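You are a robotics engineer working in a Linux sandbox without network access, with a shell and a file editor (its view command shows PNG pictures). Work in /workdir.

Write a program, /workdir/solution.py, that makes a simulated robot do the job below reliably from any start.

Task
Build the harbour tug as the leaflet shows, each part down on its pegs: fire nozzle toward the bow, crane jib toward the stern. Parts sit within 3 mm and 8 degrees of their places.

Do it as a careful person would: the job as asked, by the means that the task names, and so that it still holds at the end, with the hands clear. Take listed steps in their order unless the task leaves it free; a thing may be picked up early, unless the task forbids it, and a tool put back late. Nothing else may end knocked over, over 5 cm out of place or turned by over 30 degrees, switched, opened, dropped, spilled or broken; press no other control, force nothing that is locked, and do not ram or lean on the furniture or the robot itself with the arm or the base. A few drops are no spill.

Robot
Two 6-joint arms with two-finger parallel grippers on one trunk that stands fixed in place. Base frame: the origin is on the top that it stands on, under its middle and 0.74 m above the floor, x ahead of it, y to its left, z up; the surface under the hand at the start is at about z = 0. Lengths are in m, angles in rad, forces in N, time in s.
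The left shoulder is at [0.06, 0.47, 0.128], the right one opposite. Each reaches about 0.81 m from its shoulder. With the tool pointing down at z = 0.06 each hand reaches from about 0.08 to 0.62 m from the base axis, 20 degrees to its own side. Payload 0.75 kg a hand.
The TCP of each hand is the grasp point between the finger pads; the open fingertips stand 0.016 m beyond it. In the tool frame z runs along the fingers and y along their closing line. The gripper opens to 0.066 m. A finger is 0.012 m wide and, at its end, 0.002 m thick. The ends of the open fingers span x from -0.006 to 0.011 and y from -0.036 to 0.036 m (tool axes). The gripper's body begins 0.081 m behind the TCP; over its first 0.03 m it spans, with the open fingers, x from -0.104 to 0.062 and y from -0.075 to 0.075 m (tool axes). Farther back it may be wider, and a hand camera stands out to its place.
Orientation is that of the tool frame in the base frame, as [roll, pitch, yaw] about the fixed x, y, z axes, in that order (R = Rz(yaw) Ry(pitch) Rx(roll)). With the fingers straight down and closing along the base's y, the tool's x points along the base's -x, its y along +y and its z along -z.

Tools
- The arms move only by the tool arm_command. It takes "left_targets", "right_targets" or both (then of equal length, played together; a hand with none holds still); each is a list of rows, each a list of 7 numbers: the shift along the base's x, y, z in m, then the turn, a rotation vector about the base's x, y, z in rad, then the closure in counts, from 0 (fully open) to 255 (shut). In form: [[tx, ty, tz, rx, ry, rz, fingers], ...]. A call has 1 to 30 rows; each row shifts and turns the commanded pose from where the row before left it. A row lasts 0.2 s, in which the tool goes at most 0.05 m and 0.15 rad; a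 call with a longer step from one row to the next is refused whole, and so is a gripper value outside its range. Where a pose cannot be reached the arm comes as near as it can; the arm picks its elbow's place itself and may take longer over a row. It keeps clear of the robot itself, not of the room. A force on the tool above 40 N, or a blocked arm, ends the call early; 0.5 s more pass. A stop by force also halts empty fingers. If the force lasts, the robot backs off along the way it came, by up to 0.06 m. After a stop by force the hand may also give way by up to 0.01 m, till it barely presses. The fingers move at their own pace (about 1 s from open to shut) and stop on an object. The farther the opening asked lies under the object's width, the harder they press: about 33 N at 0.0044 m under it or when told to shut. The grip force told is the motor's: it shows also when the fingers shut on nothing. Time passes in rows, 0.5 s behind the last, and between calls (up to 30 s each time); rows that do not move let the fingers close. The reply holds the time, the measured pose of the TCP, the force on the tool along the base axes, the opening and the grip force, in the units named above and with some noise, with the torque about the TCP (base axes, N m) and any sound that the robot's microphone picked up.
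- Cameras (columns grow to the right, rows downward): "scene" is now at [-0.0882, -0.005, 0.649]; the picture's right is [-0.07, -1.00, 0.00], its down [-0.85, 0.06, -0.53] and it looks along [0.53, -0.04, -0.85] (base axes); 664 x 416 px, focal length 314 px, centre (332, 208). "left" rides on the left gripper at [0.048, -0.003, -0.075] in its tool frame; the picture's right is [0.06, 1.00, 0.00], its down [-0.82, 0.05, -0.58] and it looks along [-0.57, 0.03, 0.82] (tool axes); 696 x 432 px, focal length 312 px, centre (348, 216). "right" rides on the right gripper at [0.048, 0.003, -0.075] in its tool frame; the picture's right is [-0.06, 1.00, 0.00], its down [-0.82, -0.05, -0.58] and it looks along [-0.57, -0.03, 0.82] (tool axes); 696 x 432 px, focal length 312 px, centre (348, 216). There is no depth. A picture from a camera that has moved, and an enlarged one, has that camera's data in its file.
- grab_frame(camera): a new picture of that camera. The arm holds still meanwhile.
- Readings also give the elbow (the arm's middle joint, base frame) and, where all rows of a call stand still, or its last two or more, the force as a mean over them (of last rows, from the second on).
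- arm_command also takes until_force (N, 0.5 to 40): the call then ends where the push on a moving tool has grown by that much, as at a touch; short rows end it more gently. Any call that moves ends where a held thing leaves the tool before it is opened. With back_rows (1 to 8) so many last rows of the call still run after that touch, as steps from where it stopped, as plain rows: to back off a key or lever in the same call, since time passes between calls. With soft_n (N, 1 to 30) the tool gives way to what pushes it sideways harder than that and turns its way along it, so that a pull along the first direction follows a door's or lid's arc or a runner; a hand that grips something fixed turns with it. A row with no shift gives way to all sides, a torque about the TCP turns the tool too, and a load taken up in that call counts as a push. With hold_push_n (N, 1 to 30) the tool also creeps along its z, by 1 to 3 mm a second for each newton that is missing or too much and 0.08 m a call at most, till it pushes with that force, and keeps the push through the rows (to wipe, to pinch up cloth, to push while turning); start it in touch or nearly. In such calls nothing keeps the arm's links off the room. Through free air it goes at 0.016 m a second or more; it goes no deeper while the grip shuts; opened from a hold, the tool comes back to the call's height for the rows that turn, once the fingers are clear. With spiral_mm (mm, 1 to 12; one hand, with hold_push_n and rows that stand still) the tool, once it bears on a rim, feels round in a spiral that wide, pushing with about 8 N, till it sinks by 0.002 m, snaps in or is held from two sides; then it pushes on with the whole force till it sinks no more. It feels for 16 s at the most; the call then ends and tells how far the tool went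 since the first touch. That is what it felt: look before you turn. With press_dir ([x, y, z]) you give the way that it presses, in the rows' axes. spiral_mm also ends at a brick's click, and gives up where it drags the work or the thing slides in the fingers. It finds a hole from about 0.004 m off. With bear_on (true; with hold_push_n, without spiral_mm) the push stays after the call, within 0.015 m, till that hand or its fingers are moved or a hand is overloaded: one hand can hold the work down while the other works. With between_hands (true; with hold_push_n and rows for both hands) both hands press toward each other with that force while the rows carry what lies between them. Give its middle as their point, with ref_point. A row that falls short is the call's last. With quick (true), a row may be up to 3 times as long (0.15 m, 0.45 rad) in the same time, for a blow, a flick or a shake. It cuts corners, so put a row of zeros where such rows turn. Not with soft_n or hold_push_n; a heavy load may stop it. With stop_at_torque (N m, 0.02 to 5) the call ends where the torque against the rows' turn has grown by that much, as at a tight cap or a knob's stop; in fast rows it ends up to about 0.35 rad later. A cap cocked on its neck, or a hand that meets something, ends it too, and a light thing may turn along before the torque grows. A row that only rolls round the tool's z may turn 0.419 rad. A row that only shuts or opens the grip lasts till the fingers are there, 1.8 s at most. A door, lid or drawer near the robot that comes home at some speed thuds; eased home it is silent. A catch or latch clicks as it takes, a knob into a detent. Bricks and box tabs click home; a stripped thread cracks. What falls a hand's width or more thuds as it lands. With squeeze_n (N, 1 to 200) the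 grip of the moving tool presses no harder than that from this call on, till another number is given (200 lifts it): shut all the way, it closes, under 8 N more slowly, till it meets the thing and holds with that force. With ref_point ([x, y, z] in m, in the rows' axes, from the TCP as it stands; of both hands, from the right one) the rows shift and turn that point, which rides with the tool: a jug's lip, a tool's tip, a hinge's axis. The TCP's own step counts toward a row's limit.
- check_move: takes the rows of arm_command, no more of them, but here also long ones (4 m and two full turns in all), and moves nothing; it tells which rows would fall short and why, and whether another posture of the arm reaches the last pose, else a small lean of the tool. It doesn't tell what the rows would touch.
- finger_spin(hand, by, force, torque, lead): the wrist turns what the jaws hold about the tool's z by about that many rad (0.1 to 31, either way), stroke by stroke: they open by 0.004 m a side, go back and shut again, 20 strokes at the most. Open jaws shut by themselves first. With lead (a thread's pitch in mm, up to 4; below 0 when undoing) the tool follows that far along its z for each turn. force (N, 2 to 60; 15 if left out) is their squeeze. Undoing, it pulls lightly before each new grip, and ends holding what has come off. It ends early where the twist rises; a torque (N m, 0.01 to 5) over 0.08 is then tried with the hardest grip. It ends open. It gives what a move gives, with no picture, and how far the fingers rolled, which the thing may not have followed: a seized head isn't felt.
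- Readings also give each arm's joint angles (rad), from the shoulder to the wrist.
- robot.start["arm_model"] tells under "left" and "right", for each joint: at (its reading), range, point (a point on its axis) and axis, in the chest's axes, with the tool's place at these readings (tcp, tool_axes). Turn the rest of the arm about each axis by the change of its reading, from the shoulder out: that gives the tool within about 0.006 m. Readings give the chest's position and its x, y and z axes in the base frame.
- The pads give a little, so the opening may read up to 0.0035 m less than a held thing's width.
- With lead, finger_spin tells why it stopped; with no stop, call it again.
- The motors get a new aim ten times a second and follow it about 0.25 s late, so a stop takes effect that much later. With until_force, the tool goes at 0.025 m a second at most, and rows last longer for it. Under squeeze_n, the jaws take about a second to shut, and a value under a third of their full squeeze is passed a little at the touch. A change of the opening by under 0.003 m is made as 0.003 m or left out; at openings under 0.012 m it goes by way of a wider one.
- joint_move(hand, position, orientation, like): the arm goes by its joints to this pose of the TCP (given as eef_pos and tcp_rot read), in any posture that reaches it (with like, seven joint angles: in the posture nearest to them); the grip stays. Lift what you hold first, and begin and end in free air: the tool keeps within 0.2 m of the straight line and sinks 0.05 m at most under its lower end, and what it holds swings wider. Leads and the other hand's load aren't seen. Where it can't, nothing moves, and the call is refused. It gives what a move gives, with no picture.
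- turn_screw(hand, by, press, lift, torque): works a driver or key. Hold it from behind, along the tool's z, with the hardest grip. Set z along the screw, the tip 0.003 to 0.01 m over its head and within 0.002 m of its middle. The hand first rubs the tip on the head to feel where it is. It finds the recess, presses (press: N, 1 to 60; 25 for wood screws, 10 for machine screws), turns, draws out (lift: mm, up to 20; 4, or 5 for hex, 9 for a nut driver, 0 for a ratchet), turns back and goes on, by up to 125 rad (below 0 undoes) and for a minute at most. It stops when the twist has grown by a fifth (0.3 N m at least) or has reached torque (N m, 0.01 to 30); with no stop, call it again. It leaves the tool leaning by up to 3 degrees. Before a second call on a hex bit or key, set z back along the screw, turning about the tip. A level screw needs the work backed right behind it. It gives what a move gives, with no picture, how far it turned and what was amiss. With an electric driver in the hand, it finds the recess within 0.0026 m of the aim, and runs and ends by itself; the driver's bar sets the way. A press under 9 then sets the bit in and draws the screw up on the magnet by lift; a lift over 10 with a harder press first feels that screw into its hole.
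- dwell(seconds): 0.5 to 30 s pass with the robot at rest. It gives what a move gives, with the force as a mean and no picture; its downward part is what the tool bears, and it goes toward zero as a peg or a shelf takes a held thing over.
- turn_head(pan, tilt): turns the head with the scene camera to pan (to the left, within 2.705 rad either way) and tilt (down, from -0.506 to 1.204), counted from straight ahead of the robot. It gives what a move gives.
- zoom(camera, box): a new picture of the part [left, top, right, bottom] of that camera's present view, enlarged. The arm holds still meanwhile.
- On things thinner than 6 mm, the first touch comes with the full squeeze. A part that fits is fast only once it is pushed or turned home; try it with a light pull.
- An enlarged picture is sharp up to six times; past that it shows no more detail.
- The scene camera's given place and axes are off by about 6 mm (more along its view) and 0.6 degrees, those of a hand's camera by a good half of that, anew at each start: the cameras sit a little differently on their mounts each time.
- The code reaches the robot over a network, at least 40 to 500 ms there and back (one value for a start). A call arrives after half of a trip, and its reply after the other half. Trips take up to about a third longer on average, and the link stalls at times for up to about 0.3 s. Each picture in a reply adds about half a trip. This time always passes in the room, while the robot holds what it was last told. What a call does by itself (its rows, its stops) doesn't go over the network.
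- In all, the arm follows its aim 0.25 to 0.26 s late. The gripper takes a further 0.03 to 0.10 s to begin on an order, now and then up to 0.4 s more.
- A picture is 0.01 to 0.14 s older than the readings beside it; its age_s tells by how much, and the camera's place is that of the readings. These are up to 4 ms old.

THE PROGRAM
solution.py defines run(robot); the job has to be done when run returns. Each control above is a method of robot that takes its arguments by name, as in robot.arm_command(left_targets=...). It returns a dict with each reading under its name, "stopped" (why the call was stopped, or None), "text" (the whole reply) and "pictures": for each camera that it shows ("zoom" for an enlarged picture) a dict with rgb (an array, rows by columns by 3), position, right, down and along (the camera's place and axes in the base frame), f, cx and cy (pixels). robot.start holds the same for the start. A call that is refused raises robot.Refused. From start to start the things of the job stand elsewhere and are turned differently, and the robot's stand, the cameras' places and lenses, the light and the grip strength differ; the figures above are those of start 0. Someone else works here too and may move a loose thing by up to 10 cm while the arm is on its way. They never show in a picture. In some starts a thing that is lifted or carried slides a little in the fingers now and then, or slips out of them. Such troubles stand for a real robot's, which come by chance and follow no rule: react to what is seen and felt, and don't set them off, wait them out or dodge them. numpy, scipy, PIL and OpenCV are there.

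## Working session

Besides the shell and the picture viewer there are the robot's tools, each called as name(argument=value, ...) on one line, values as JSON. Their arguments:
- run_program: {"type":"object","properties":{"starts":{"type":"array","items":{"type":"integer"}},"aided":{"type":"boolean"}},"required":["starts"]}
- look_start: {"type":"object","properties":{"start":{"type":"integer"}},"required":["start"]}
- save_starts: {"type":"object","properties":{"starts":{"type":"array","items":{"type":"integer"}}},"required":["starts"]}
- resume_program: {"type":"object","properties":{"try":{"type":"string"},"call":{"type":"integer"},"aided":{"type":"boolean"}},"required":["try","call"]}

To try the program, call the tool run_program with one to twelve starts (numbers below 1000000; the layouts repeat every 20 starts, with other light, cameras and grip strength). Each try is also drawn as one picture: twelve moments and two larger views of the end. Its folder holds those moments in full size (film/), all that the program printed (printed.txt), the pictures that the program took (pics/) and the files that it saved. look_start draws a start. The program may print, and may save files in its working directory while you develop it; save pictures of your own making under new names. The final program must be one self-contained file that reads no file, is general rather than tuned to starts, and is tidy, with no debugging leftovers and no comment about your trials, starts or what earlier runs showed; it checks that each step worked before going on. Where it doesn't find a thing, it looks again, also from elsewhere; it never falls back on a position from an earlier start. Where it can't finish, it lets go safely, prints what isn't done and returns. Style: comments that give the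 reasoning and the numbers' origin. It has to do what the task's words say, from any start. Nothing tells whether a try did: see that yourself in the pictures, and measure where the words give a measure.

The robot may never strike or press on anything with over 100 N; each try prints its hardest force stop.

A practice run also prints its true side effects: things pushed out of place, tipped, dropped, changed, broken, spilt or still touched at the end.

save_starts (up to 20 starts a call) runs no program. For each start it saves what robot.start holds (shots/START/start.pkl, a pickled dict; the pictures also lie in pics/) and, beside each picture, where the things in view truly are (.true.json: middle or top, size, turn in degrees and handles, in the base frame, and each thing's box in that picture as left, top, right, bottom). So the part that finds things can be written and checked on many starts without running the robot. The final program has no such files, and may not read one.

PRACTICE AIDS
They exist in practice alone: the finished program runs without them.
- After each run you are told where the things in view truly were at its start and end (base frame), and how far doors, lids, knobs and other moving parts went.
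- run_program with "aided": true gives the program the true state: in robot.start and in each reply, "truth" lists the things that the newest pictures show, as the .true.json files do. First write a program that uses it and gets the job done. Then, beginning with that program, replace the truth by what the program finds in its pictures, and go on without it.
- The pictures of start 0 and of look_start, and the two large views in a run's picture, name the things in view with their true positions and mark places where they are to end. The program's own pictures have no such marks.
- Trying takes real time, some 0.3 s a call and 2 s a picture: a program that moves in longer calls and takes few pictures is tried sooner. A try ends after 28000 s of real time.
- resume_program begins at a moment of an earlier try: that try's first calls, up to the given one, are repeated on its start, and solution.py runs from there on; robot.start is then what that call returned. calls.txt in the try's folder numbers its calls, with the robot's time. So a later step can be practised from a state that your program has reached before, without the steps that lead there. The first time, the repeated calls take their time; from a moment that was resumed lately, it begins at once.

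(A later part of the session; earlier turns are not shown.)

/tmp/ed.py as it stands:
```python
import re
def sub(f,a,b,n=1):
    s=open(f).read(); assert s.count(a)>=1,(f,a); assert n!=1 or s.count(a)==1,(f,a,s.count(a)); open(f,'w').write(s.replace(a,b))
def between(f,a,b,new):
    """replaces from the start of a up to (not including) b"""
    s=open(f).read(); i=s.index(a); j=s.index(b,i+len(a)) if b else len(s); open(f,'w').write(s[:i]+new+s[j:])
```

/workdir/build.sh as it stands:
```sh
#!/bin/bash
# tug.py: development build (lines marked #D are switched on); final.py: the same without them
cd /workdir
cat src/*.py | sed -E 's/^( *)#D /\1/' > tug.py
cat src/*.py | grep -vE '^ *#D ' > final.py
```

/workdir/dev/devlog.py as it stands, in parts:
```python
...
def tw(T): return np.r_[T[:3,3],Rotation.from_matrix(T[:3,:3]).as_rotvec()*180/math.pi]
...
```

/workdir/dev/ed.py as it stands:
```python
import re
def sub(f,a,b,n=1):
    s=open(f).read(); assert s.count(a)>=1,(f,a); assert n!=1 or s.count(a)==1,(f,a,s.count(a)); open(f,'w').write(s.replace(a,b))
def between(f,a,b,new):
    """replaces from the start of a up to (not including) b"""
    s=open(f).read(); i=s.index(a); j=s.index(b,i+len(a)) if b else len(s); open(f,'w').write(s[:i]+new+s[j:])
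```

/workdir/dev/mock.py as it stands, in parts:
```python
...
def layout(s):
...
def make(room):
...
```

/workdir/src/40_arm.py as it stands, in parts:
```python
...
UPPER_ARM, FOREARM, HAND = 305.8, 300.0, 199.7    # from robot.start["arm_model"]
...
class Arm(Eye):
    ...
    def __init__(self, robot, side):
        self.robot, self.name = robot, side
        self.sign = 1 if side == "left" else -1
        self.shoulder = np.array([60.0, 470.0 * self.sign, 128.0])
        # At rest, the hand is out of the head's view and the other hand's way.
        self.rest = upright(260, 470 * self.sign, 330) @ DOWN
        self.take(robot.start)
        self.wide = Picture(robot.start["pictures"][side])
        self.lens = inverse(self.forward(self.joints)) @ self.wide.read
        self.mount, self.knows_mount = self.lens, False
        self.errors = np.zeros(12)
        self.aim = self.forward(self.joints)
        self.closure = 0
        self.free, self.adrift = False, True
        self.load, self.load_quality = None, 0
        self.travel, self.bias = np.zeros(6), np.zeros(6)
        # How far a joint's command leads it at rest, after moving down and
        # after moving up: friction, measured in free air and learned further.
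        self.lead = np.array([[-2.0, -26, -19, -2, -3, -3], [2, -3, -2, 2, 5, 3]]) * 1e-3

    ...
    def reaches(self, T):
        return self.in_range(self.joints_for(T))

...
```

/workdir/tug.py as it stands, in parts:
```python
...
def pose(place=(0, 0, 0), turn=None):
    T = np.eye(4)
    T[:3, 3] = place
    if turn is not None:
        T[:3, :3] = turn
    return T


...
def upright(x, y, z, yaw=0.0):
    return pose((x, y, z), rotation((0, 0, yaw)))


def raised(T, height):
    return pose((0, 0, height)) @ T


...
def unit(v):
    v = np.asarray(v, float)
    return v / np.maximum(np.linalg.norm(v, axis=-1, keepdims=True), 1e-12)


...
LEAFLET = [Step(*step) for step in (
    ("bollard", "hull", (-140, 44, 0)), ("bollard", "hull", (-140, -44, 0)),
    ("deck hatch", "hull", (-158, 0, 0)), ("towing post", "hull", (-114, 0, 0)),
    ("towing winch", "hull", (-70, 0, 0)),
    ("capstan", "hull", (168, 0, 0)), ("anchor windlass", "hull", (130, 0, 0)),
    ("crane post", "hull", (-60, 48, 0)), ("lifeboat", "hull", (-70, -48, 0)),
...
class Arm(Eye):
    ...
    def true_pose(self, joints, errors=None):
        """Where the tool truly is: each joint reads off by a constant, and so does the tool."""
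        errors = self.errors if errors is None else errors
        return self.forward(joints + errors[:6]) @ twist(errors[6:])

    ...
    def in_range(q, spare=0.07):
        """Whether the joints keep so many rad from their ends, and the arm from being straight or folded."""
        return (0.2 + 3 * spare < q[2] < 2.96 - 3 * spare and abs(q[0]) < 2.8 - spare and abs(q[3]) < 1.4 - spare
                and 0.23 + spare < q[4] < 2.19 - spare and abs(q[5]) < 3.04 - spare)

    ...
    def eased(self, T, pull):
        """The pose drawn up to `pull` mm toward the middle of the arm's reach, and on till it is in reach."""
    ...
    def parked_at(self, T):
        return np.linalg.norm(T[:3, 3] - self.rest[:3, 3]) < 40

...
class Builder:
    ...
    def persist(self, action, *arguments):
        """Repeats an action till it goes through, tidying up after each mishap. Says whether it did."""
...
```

```bash
cd /workdir; cat src/30_vision.py src/35_fit.py; cat dev/mock.py; cat dev/drive.py dev/devlog.py dev/slips.py
```

```text
# --------------------------------------------------------------------------
# Vision: shapes are fitted to pictures by their edges.
# --------------------------------------------------------------------------

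class Picture:
    """A picture with its lens; `read` is the camera's pose as the robot gives it."""

    def __init__(self, data):
        self.rgb = np.asarray(data["rgb"], np.uint8)
        self.f = float(data["f"])
        # The robot counts from the picture's corner, arrays from a pixel's middle.
        self.centre = np.array([data["cx"], data["cy"]], float) - 0.5
        self.size = np.array(self.rgb.shape[1::-1])
        axes = np.array([data["right"], data["down"], data["along"]], float).T
        self.read = pose(1000 * np.array(data["position"]), Rotation.from_matrix(axes).as_matrix())
        self._blurred = {}

    def project(self, points):
        """Pixels of points that are given in the camera's frame."""
        points = np.asarray(points)
        return self.f * points[..., :2] / np.maximum(points[..., 2:], 1) + self.centre

    def ray(self, pixel):
        return np.append((np.asarray(pixel) - self.centre) / self.f, 1)

    def inside(self, pixels, border=2):
        return np.all((pixels >= border) & (pixels <= self.size - 1 - border), axis=-1)

    def box_round(self, points, border):
        """A box of this picture's shape round the points; zooms are sharp up to six times."""
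        pixels = self.project(points).clip(0, self.size) + 0.5
        low, high = pixels.min(0), pixels.max(0)
        half = self.size / 2 * np.clip(border * np.max((high - low) / self.size), 1 / 6, 1)
        middle = np.clip((low + high) / 2, half, self.size - half)
        return np.concatenate([middle - half, middle + half]).tolist()

    def with_pixels(self, rgb, corner):
        """The same view with other pixels, whose top left is this pixel here."""
        other = copy.copy(self)
        other.rgb, other.size, other._blurred = rgb, np.array(rgb.shape[1::-1]), {}
        other.centre = self.centre - corner
        return other

    def crop(self, pixels, border):
        low = (pixels.min(0) - border).clip(0, self.size - 8).astype(int)
        high = (pixels.max(0) + border).clip(low + 8, self.size).astype(int)
        return self.with_pixels(self.rgb[low[1]:high[1], low[0]:high[0]], low)

    def blurred(self, blur):
        blur = round(max(blur, 0.5) * 4) / 4
        if blur not in self._blurred:
            self._blurred[blur] = cv2.GaussianBlur(self.rgb.astype(np.float32), (0, 0), blur)
        return self._blurred[blur]

    def colours(self, pixels, blur):
        """The colours at a 2-D array of pixels, blurred by so many pixels."""
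        return cv2.remap(self.blurred(blur), pixels.astype(np.float32), None,
                         cv2.INTER_LINEAR, borderMode=cv2.BORDER_REPLICATE)


def stitch(wide, tiles):
    """Joins enlarged tiles of a wide picture, each brought to that one's exposure."""
    corners = np.array([tiles[0].centre - tile.centre for tile in tiles]).round().astype(int)
    low = corners.min(0)
    rgb = np.zeros((*(corners.max(0) - low + tiles[0].size)[::-1], 3), np.uint8)
    for tile, (u, v) in zip(tiles, corners - low):
        same = wide.crop(wide.project([tile.ray((0, 0)) * 9, tile.ray(tile.size) * 9]), 0)
        gain = same.rgb.mean((0, 1)) / tile.rgb.mean((0, 1))
        rgb[v:v + tile.size[1], u:u + tile.size[0]] = (tile.rgb * gain + 0.5).clip(max=255)
    return tiles[0].with_pixels(rgb, low)


def hidden_by(things, points, margin):
    """Which points (camera frame) the things, each a (shape, pose), cover."""
    hidden = np.zeros(len(points), bool)
    for shape, T in things:
        back = inverse(T)
        hidden |= shape.hides(back[:3, 3], carry(back, points), margin)
    return hidden


class Edges:
    """The visible edge points of a shape at the pose T in a camera's frame."""

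    def __init__(self, shape, T, picture, step, covers=(), margin=0.7):
        eye = inverse(T)[:3, 3]
        points, edge, share, face, rim = shape.outline(eye, step)
        seen = carry(T, points)
        keep = np.flatnonzero((seen[:, 2] > 20) & picture.inside(picture.project(seen), 3))
        keep = keep[~shape.hides(eye, points[keep])]
        keep = keep[~hidden_by(covers, seen[keep], margin)]
        self.picture = picture
        self.points, self.edge, self.share = points[keep], edge[keep], share[keep]
        self.rim, self.paint = rim[keep], shape.paints[face[keep]]
        self.pixels = picture.project(seen[keep])
        self.scale = picture.f / seen[keep, 2]
        span = unit(shape.ends[self.edge, 1] - shape.ends[self.edge, 0])
        self.along = unit(picture.project(carry(T, self.points + 0.1 * span)) - self.pixels)
        self.out = self.along[:, ::-1] * (1, -1)
        inner = shape.middles[face[keep]] - self.points
        inner -= span * np.sum(inner * span, 1, keepdims=True)
        inward = picture.project(carry(T, self.points + 0.1 * unit(inner))) - self.pixels
        self.out[np.sum(inward * self.out, 1) > 0] *= -1

    def offsets(self, T):
        """How far each point has moved outward at the pose T, in pixels."""
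        return np.sum((self.picture.project(carry(T, self.points)) - self.pixels) * self.out, 1)

    def slopes(self, T):
        """The change of the offsets with a small twist in the shape's frame."""
        seen = carry(T, self.points)
        depth = seen[:, 2:]
        pull = np.hstack([self.out, -np.sum(self.out * seen[:, :2], 1, keepdims=True) / depth])
        pull = (self.picture.f / depth * pull) @ T[:3, :3]
        return np.hstack([pull, np.cross(self.points, pull)])

    def search(self, reach, blur):
        """Finds the picture's edges within a reach (pixels) across each point.

        Keeps the best few for each point: their offsets and their strengths.
        """
        pitch = max(0.5, blur / 1.5)
        half = int(reach / pitch) + 3
        ticks = np.arange(-half, half + 1) * pitch
        across = self.pixels[:, None] + ticks[:, None] * self.out[:, None]
        side = self.along[:, None] * max(1.0, 1.2 * blur)
        before, middle, after = (self.picture.colours(across + k * side, blur) for k in (-1, 0, 1))
        colour = (before + middle + after) / 3
        rise = np.linalg.norm(colour[:, 2:] - colour[:, :-2], axis=2) / (2 * pitch)
        drift = np.linalg.norm(after - before, axis=2)[:, 2:-2] / (2 * max(1.0, 1.2 * blur))
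        left, peak, right = rise[:, :-2], rise[:, 1:-1], rise[:, 2:]
        place = ticks[2:-2] + pitch * (left - right) / np.minimum(2 * (left - 2 * peak + right), -1e-6)
        # A step's height is its steepest rise times 2.5 widths of its blur,
        # of which the lens gives about 0.8 pixels. An edge that runs askew
        # to the shape's is something else's.
        height = (peak - drift).clip(min=0) * 2.5 * math.hypot(blur, 0.8)
        contrast = height / (colour[:, 2:-2].mean(2) + 40)
        strength = contrast ** 2 / (contrast ** 2 + 0.15 ** 2)
        strength *= (peak > left) & (peak >= right) & self.picture.inside(across[:, 2:-2], 1)
        best = np.argsort(-strength, axis=1)[:, :5]
        self.found = np.take_along_axis(place, best, 1).clip(-2 * reach, 2 * reach)
        self.strength = np.take_along_axis(strength, best, 1)

    def match(self, T, sigma):
        """Shares each point out among the edges near it, or none of them.

        Gives each point's mean miss in pixels and the weight that it has.
        """
        miss = self.found - self.offsets(T)[:, None]
        likely = self.strength * np.exp(-0.5 * (miss / sigma) ** 2)
        total = likely.sum(1)
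        return (likely * miss).sum(1) / (total + 1e-9), total / (total + 0.15)


def edge_maps(picture, shrink):
    """For each of 12 directions, how clearly an edge crosses it at each pixel."""
    image = cv2.resize(picture.blurred(0.7 / shrink), None, fx=shrink, fy=shrink, interpolation=cv2.INTER_AREA)
    gx, gy = (cv2.Sobel(image, cv2.CV_32F, *d) / 8 for d in ((1, 0), (0, 1)))
    level = (image.mean(2) + 40) ** 2
    xx, xy, yy = ((a * b).sum(2) / level for a, b in ((gx, gx), (gx, gy), (gy, gy)))
    rise = [np.sqrt((xx * c * c + 2 * xy * c * s + yy * s * s).clip(min=0))
            for c, s in ((math.cos(a), math.sin(a)) for a in np.arange(12) * math.pi / 12)]
    steps = [3 * (rise[k] - rise[k - 6]).clip(min=0) for k in range(12)]
    return [g * g / (g * g + 0.2 ** 2) for g in steps]


def slide(shape, picture, poses, reach, grain, covers=()):
    """Slides the outline at each pose over the picture, up to a reach (mm).

    The grain (mm) is the step of that search. Gives (score, pose, its number), best first.
    """
    outlines = [Edges(shape, T, picture, max(1.0, shape.radius / 40), covers) for T in poses]
    shown = [number for number, edges in enumerate(outlines) if len(edges.points) >= 10]
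    if not shown:
        return [(0.0, poses[0], 0)]
    scale = np.median(outlines[shown[0]].scale)
    shrink = min(1.0, 1 / scale / grain)
    half = int(reach * shrink * scale) + 1
    maps = [np.pad(m, half + 1) for m in edge_maps(picture, shrink)]
    found = []
    for number in shown:
        T, edges = poses[number], outlines[number]
        cells = np.round((edges.pixels + 0.5) * shrink + 0.5).astype(int)
        ways = np.round(np.arctan2(*edges.out.T[::-1]) * 12 / math.pi).astype(int) % 12
        score = sum(maps[k][v:v + 2 * half + 1, u:u + 2 * half + 1]
                    for (u, v), k in zip(cells, ways)) / (len(cells) + 20)
        shift = (np.array(np.unravel_index(score.argmax(), score.shape))[::-1] - half) / shrink
        was = picture.project(carry(T, edges.points.mean(0)))
        swing = np.cross(unit(picture.ray(was)), unit(picture.ray(was + shift)))
        found.append((float(score.max()), pose(turn=rotation(swing)) @ T, number))
    return sorted(found, key=lambda item: -item[0])


class Fit:
    """A shape's pose in a camera's frame, refined on the edges in its pictures.

    `guess` and `doubt` (a covariance in the shape's frame) are what is known
    beforehand. The search begins at `start`, taken to be good to `rough` mm.
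    `quality` is the share of the outline that has an edge under it.
    """

    FINEST = 0.12   # mm; the models are about that true
    RUN = 5.0       # mm of edge that count as one measurement

    def __init__(self, shape, pictures, guess, doubt, covers=(), start=None, rough=1.0):
        self.shape, self.pictures, self.covers = shape, pictures, covers
        self.T = guess if start is None else start
        step = min(1.0, max(0.5, shape.radius / 50))
        trust = np.linalg.inv(doubt)
        rounds = max(2, math.ceil(math.log(rough / self.FINEST) / math.log(1.8)) + 1)
        for sigma in np.geomspace(rough, self.FINEST, rounds):
            views = []
            for picture in pictures:
                edges = Edges(shape, self.T, picture, step * max(1, sigma), covers)
                if len(edges.points) >= 8:
                    width = max(sigma * np.median(edges.scale), 0.5)
                    edges.search(3 * width + 1, np.clip(0.4 * width, 0.6, 3))
                    views.append((edges, width))
            for _ in range(4):
                normal = trust.copy()
                pull = -trust @ untwist(inverse(guess) @ self.T)
                weights = [np.zeros(0)]
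                for edges, width in views:
                    miss, weight = edges.match(self.T, width)
                    weights.append(weight)
                    slopes = edges.slopes(self.T)
                    # While the search is rough, it must be free to follow the edges.
                    weight = weight * step / self.RUN / width ** 2 * sigma / self.FINEST
                    normal += slopes.T @ (slopes * weight[:, None])
                    pull += slopes.T @ (weight * miss)
                self.T = self.T @ twist(np.linalg.solve(normal, pull))
        weights = np.concatenate(weights)
        self.doubt = np.linalg.inv(normal)
        self.length = len(weights) * step / len(pictures)
        self.quality = weights.sum() / (len(weights) + 10)


def by_quality(fit):
    return fit.quality


def locate(shape, picture, poses, doubt, reach, covers):
    """The best fit of a part that is within a reach (mm) of one of these poses."""
    tried = slide(shape, picture, poses, reach, 0.45, covers)[:1 + len(poses) // 20]
    return max((Fit(shape, [picture], poses[k], doubt, covers, start) for _, start, k in tried[:8]), key=by_quality)
"""planner test without the simulator: exact kinematics, true poses"""
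import sys,json,glob,pickle,time; sys.path[:0]=['/workdir','/workdir/dev']
import devlog, tug
from tug import *
V=np.load('/workdir/dev/selfcol.npy')
def cyl(X,R,H):
    a=np.hypot(X[...,0],X[...,1])-R; b=X[...,2]-H
    return np.hypot(a.clip(min=0),b.clip(min=0))+np.minimum(np.maximum(a,b),0)
def meets(arm,T):
    S=V[2:].reshape(-1,4); X=carry(T,S[:,:3]); Y=X-(*arm.shoulder[:2],0)
    return (np.minimum(cyl(Y,*V[:2]),cyl(Y,102,8))-S[:,3]).min()<2
class Bot:
    class Refused(Exception): pass
    def __init__(s): s.start=pickle.load(open('/workdir/shots/0/start.pkl','rb')); s.n=0; s.asked=0
def send(a,aims,rest=2):
    a.robot.n+=1; a.gap=np.interp(-a.closure,-np.array(a.CLOSURES),a.GAPS)
    if a.closure==255: a.gap=a.robot.width-0.7
def follow(a,steps,touch):
    a.joints=steps[-1]; a.aim=a.forward(a.joints); send(a,[])
    if touch and a.load: 
        floor=a.robot.floor; h=(a.tool@a.load.pose)[2,3]
        if h<floor: a.joints=a.joints_for(raised(a.tool,floor-h))
def refusals(a,poses,gap):
    a.robot.asked+=1; st=a.steps(poses,35)
    return [len(st)-1-k for k,q in enumerate(st) if meets(a,a.forward(q)) or q[4]>2.199]
Arm.send,Arm.follow,Arm.refusals=send,follow,refusals
def layout(s):
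    f=glob.glob(f'/workdir/rooms/{s}.pkl')
    if f: return pickle.load(open(f[0],'rb'))
    things={}
    for f in glob.glob(f'/workdir/shots/{s}/pics/*.true.json'):
        for t in json.load(open(f))['things']: things[(t['name'],round(t['centre'][0],2),round(t['centre'][1],2))]=t
    loose=[]
    for t in things.values():
        T=upright(*np.array(t['centre'][:2])*1000,0,t['yaw']*DEG)
        if t['name']=='tug hull': hull=raised(T,66)
        elif t['name'] in SHAPES: loose.append((t['name'],T@pose(-SHAPES[t['name']].middle*(1,1,0))))
    x=max(492,max(T[0,3] for _,T in loose if abs(T[1,3])<450)+30)
    return dict(hull=hull,loose=loose,cards=[upright(x,y,0) for y in (-285,210)],wall=min(-600,min(T[1,3] for _,T in loose)-60))
def make(room):
    bot=Bot(); devlog.S.robot=bot; b=Builder(bot); b.gauge.place[:]=*room['hull'][:3,3],yaw_of(room['hull'])
    b.room.cards,b.room.wall=room['cards'],room['wall']; b.room.loose=[Part(n,T.copy()) for n,T in room['loose']]
    for a in b.arms: a.joints=a.joints_for(a.rest); a.aim=a.rest; a.adrift=False
    b.look.loose_part=lambda arm,part:True; b.look.load=lambda *a:None
    def search(near): raise Impasse('search')
    b.look.search=search
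    take,sd=b.take,b.set_down
    def take2(pick):
        bot.width=pick.hold.width; bot.picks.append(pick); take(pick)
    def sd2(*a): bot.floor=0; sd(*a)
    def aim(arm,step): seat=b.gauge.hull@b.room.seat(step); bot.floor=seat[2,3]; return seat
    def check(arm,step): b.room.built[step]=b.room.seat(step)
    b.take,b.set_down,b.aim,b.check=take2,sd2,aim,check; bot.picks=[]
    return bot,b
def test(s,room):
    bot,b=make(room); t=time.process_time(); out=[]
    for step in LEAFLET:
        if not any(p.name==step.name for p in b.room.loose): b.room.built[step]=b.room.seat(step); continue
        n=len(bot.picks); ok=b.persist(b.do,step)
        P=bot.picks[n:]
        if not ok: out.append('FAILED '+step.name+str([p.pose[:2,3].round() for p in b.room.loose if p.name==step.name])); b.room.built[step]=b.room.seat(step); b.room.loose.remove(next(p for p in b.room.loose if p.name==step.name)) if any(p.name==step.name for p in b.room.loose) else 0; [setattr(a,'load',None) for a in b.arms]
        elif len(P)>1 or P[0].cost>3: out.append(step.name+':'+'>'.join('%s%.1f%s'%(p.arm.name[0],p.cost,'*' if p.hold.skew else '') for p in P))
    print(s,'cpu %.0f moves %d asks %d'%(time.process_time()-t,bot.n,bot.asked),'; '.join(out),flush=True)
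if __name__=='__main__':
    if '-v' in sys.argv: devlog.S.f=sys.stdout
    for s in [int(a) for a in sys.argv[1:] if a!='-v']: test(s,layout(s))
"""development entry: logs every call and note"""
import sys,time,traceback,pickle; sys.path[:0]=['/workdir','/workdir/dev']
import devlog
from base import Rec
import importlib.util, shutil, os
def load():
    shutil.copy('/workdir/tug.py','tug_used.txt')
    import tug; return tug
def run(robot0,what=None):
    import cv2,resource; cv2.setNumThreads(1)
    tug=load(); robot=Rec(robot0); devlog.S.robot=robot; devlog.S.f=open('notes.txt','w'); devlog.S.kept=[]; t=time.time()
    try: (what or tug.run)(robot)
    except Exception: devlog.note(traceback.format_exc()); print(traceback.format_exc()[-600:])
    finally: robot.save(); pickle.dump(devlog.S.kept,open('kept.pkl','wb')); devlog.note('real',time.time()-t,'cpu',time.process_time(),'MB',resource.getrusage(0).ru_maxrss/1e3); print('calls',robot.n,'real %.0f'%(time.time()-t))
import numpy as np, math, time, pickle
from scipy.spatial.transform import Rotation
np.set_printoptions(suppress=True,precision=2,linewidth=200)
class S: f=None; robot=None; t0=time.time(); kept=[]
def tw(T): return np.r_[T[:3,3],Rotation.from_matrix(T[:3,:3]).as_rotvec()*180/math.pi]
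def note(*a):
    if S.f is None: return
    print('%4d'%(S.robot.n if S.robot else 0),*[('%.2f'%x if isinstance(x,(float,np.floating)) else x) for x in a],file=S.f,flush=True)
def keep(kind,**kw):
    if S.robot: S.kept.append(dict(kind=kind,n=S.robot.n,**kw))
import sys,re,glob,numpy as np
for f in sorted(glob.glob(f'/workdir/runs/{sys.argv[1]}*/notes.txt')):
    name=None; first=False
    for l in open(f):
        if 'PICK' in l: name=l.split('PICK')[1].split('cost')[0].strip(); first=True; lean=re.search(r'lean (\S+)',l)[1]
        m=re.match(r'\s*(\d+)\s+load q (\S+) \[(.*)\]',l)
        if m:
            v=np.array(m[3].split(),float)
            if float(m[2])<0.55 or np.abs(v[:3]).max()>(2.2 if first else 0.9) or np.abs(v[3:]).max()>3: print(f.split('/')[-2],m[1],name,lean,'first' if first else '',m[2],v)
            first=False
        if 'MISHAP' in l or 'LOST' in l: print(f.split('/')[-2],l.strip()[:130])
```

```bash
cd /workdir; cat py; cat > /tmp/e.py <<'E'
from ed import *
sub('src/40_arm.py',"upright(260, 470 * self.sign, 330)","upright(280, 420 * self.sign, 330)")
E
./py /tmp/e.py; ./build.sh; time ./py dev/mock.py 7 0 1
```

```text
#!/bin/bash
PYTHONPATH=$PYTHONPATH:/workdir:/workdir/dev OMP_NUM_THREADS=1 OPENBLAS_NUM_THREADS=1 exec python3 "$@"
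Setback: the right arm has no way back to its rest.
Setback: the right arm has no way back to its rest.
Setback: the right arm has no way back to its rest.
Setback: the right arm has no way back to its rest.
7 cpu 36 moves 421 asks 319 deck hatch:r4.5>l0.3; smoke stack:r7.5*>l0.3
0 cpu 23 moves 396 asks 382 anchor windlass:l4.4>r0.3
1 cpu 21 moves 404 asks 136 mast:r7.5*>r0.1; radar:l4.4>r0.2
real	1m19.841s
user	1m18.505s
sys	0m1.316s
```

```bash
cd /workdir; ./py dev/mock.py 7 -v 2>&1 | grep -n -B14 -A12 "no way back" | head -120
```

```text
185- 311    stage 12 [ 0. -0.  0.  0. -0.  0.]
186- 312    pushed 2 [ 0.  0. -0.  0. -0.  0.]
187- 312    seen [ 0.  0. -0.  0. -0.  0.]
188- 316    route left grade 0 height 190.00 pull 0
189- 319    no way right False [ -17.38 -121.13   73.34 -130.27  -91.44  -34.98]
190- 319    route right grade 1 height 400.00 pull 0
191- 322 PICK smoke stack right cost 7.51 direct False width 21.07 lean 30.00 at [ -4.2  -84.97  -0.23  -0.01  -0.07  -4.89] q [ 1.98  0.38  1.99 -0.8   0.63 -1.5 ]
192- 324    pick miss [ 0. -0.  0.]
193- 325    grip gap 20.37 of 21.07 [-0.  0. -0. -0.  0. -0.]
194- 326    route right grade 1 height 83.36 pull 0
195- 326    route right grade 0 height 63.36 pull 60
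196- 329 SET DOWN smoke stack [120. -60.   0.   0.   0. 150.]
197- 331    down at [120. -60.   0.   0.  -0. 150.]
198- 335    no way right False [ 280. -420.  330.    0.  180.    0.]
199: 335 MISHAP the right arm has no way back to its rest
200:Setback: the right arm has no way back to its rest.
201- 337    no way right False [ 280. -420.  330.    0.  180.    0.]
202: 337 MISHAP the right arm has no way back to its rest
203:Setback: the right arm has no way back to its rest.
204- 339    no way right False [ 280. -420.  330.    0.  180.    0.]
205: 339 MISHAP the right arm has no way back to its rest
206:Setback: the right arm has no way back to its rest.
207- 341    no way right False [ 280. -420.  330.    0.  180.    0.]
208: 341 MISHAP the right arm has no way back to its rest
209:Setback: the right arm has no way back to its rest.
210- 343    route right grade 0 height 400.00 pull 0
211- 346    route left grade 1 height 112.00 pull 0
212- 346    route left grade 0 height 152.00 pull 0
213- 348 PICK smoke stack left cost 0.29 direct True width 20 lean 0.00 at [120. -60.   0.   0.   0. 150.] q [-1.45  0.92  0.95  0.    1.27 -2.5 ]
214- 350    pick miss [-0.  0. -0.]
215- 351    grip gap 19.30 of 20 [ 0.  0.  0. -0. -0. -0.]
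216- 352    route left grade 1 height 79.00 pull 0
217- 352    route left grade 0 height 170.00 pull 0
218- 356    aim moved [ 0. -0.  0.  0.  0. -0.] q [-1.19  0.65  1.11  0.    1.38 -1.23]
219- 357    stage 20 [ 0. -0. -0. -0.  0. -0.]
220- 358    stage 12 [-0. -0.  0.  0. -0.  0.]
221- 359    pushed 2 [-0.  0.  0. -0.  0.  0.]
```

```bash
cd /workdir; cat > /tmp/d.py <<'E'
import mock, pickle
from mock import *
bot,b=make(layout(7))
orig=b.room.route
def route(arm,goal,gap):
    w=orig(arm,goal,gap)
    if w is None and arm.parked_at(goal):
        room=b.room
        space = functools.partial(room.clearance, arm, gap=gap, load=arm.load)
        ends=np.array([arm.tool,goal]); print('ends',[space(T) for T in ends], devlog.tw(arm.tool), arm.joints)
        for height,pull in ((330,0),(330,140),(400,60)):
            way = [arm.eased(raised(T, max(0, height - T[2, 3])), pull) for T in ends] + [goal]
            steps=arm.steps(way,14)
            print(height,pull,[ (round(space(arm.true_pose(q))),arm.in_range(q,0)) for q in steps])
            print([q for q in steps if not arm.in_range(q,0)][:3])
        raise SystemExit
    return w
b.room.route=route
for step in LEAFLET: b.persist(b.do,step)
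E
./py /tmp/d.py
```

```text
ends [np.float64(28.788575263046788), np.float64(35.10318562508496)] [ 100.77  -93.31   85.59 -139.3   -80.43  -37.33] [ 1.6   0.15  2.04 -0.51  0.56 -2.2 ]
330 0 [(37, np.True_), (30, np.True_), (23, np.True_), (18, np.True_), (12, np.True_), (8, np.True_), (4, np.True_), (1, np.True_), (-2, np.True_), (-4, np.True_), (-5, np.True_), (-6, np.True_), (-7, np.True_), (-7, np.True_), (-6, np.True_), (-5, np.True_), (-3, np.True_), (0, np.True_), (-2, np.True_), (-3, np.True_), (-4, np.True_), (-5, np.True_), (-7, np.True_), (-8, np.True_), (-8, np.True_), (-9, np.True_), (-10, np.True_), (-10, np.True_), (-11, np.True_), (-11, np.True_), (-11, np.True_), (-11, np.True_), (-11, np.True_), (-10, np.True_), (-10, np.True_), (-9, np.True_), (-8, np.True_), (-7, np.True_), (-6, np.True_), (-4, np.True_), (-3, np.True_), (-1, np.True_), (1, np.True_), (3, np.True_), (5, np.True_), (8, np.True_), (11, np.True_), (14, np.True_), (17, np.True_), (20, np.True_), (24, np.True_), (27, np.True_), (31, np.True_), (35, np.True_), (35, np.True_)]
[]
330 140 [(36, np.True_), (29, np.True_), (22, np.True_), (15, np.True_), (10, np.True_), (5, np.True_), (0, np.True_), (-4, np.True_), (-7, np.True_), (-9, np.True_), (-12, np.True_), (-13, np.True_), (-14, np.True_), (-14, np.True_), (-14, np.True_), (-13, np.True_), (-12, np.True_), (-10, np.True_), (-10, np.True_), (-9, np.True_), (-9, np.True_), (-9, np.True_), (-8, np.True_), (-7, np.True_), (-6, np.True_), (-5, np.True_), (-5, np.True_), (-3, np.True_), (-2, np.True_), (-1, np.True_), (0, np.True_), (2, np.True_), (3, np.True_), (5, np.True_), (6, np.True_), (8, np.True_), (10, np.True_), (11, np.True_), (13, np.True_), (15, np.True_), (17, np.True_), (19, np.True_), (21, np.True_), (23, np.True_), (25, np.True_),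 (27, np.True_), (30, np.True_), (32, np.True_), (34, np.True_), (37, np.True_), (39, np.True_), (40, np.True_), (40, np.True_), (40, np.True_), (40, np.True_), (40, np.True_), (38, np.True_), (35, np.True_)]
[]
400 60 [(37, np.True_), (29, np.True_), (22, np.True_), (16, np.True_), (10, np.True_), (6, np.True_), (1, np.True_), (-2, np.True_), (-5, np.True_), (-8, np.True_), (-9, np.True_), (-11, np.True_), (-11, np.True_), (-12, np.True_), (-11, np.True_), (-10, np.True_), (-9, np.True_), (-6, np.True_), (-4, np.True_), (0, np.True_), (4, np.True_), (9, np.True_), (15, np.True_), (16, np.True_), (17, np.True_), (17, np.True_), (18, np.True_), (19, np.True_), (20, np.True_), (21, np.True_), (22, np.True_), (23, np.True_), (24, np.True_), (25, np.True_), (26, np.True_), (27, np.True_), (28, np.True_), (29, np.True_), (31, np.True_), (32, np.True_), (33, np.True_), (34, np.True_), (35, np.True_), (37, np.True_), (38, np.True_), (39, np.True_), (40, np.True_), (40, np.True_), (40, np.True_), (40, np.True_), (40, np.True_), (40, np.True_), (40, np.True_), (40, np.True_), (40, np.True_), (40, np.True_), (40, np.True_), (40, np.True_), (40, np.True_), (40, np.True_), (40, np.True_), (40, np.True_), (40, np.True_), (40, np.True_), (37, np.True_), (35, np.True_)]
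[]
```

```bash
cd /workdir; cat > /tmp/e.py <<'E'
from ed import *
between('src/40_arm.py',"    def eased(self, T, pull):","    def parked_at(",'''    def eased(self, T, pull):
        """The pose drawn up to `pull` mm toward the middle of the arm's reach, and on till it is in reach.

        There the wrist is 340 mm out, which keeps the elbow ahead of the
        shoulder, or less where that would be over 545 mm from the shoulder.
        """
        wrist = T[:3, 3] - HAND * T[:3, 2] - self.shoulder
        middle = math.sqrt(np.clip(545 ** 2 - wrist[2] ** 2, 200 ** 2, 340 ** 2))
        for most in range(pull, pull + 300, 10):
            drawn = pose(unit(wrist * (1, 1, 0)) * np.clip(middle - math.hypot(*wrist[:2]), -most, most)) @ T
            if self.reaches(drawn):
                break
        return drawn

''')
E
cat dev/ed.py; ./py /tmp/e.py; sed -n '/def eased/,/def path/p' src/40_arm.py; ./build.sh; time ./py dev/mock.py 7 0 1 2 3 4 5 6
```

```text
import re
def sub(f,a,b,n=1):
    s=open(f).read(); assert s.count(a)>=1,(f,a); assert n!=1 or s.count(a)==1,(f,a,s.count(a)); open(f,'w').write(s.replace(a,b))
def between(f,a,b,new):
    """replaces from the start of a up to (not including) b"""
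    s=open(f).read(); i=s.index(a); j=s.index(b,i+len(a)) if b else len(s); open(f,'w').write(s[:i]+new+s[j:])
    def eased(self, T, pull):
        """The pose drawn up to `pull` mm toward the middle of the arm's reach, and on till it is in reach.

        There the wrist is 340 mm out, which keeps the elbow ahead of the
        shoulder, or less where that would be over 545 mm from the shoulder.
        """
        wrist = T[:3, 3] - HAND * T[:3, 2] - self.shoulder
        middle = math.sqrt(np.clip(545 ** 2 - wrist[2] ** 2, 200 ** 2, 340 ** 2))
        for most in range(pull, pull + 300, 10):
            drawn = pose(unit(wrist * (1, 1, 0)) * np.clip(middle - math.hypot(*wrist[:2]), -most, most)) @ T
            if self.reaches(drawn):
                break
        return drawn

    def parked_at(self, T):
        return np.linalg.norm(T[:3, 3] - self.rest[:3, 3]) < 40

    def path(self, start, goal, pace):
7 cpu 30 moves 413 asks 247 deck hatch:r4.5>l0.3; smoke stack:r6.5*>l0.3
0 cpu 23 moves 396 asks 382 anchor windlass:l4.4>r0.3
1 cpu 22 moves 404 asks 136 mast:r7.5*>r0.1; radar:l4.4>r0.2
2 cpu 34 moves 432 asks 331 wheelhouse:l8.4*>r0.4; mast:l4.3>r0.1; radar:l4.3>r0.1
3 cpu 21 moves 391 asks 153 radar:l4.3>r0.2
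4 cpu 35 moves 465 asks 233 bollard:l6.8*>r0.1; bollard:r3.9; deck hatch:r9.4*>r0.3; lifeboat:r11.3*>r1.8; deckhouse:l5.0>r0.5; crane jib:l4.3>r0.1; radar:l4.3>r0.1
5 cpu 20 moves 368 asks 272 radar:l3.2
6 cpu 21 moves 372 asks 192 smoke stack:l3.1; radar:r3.4
real	3m25.658s
user	3m24.230s
sys	0m1.376s
```

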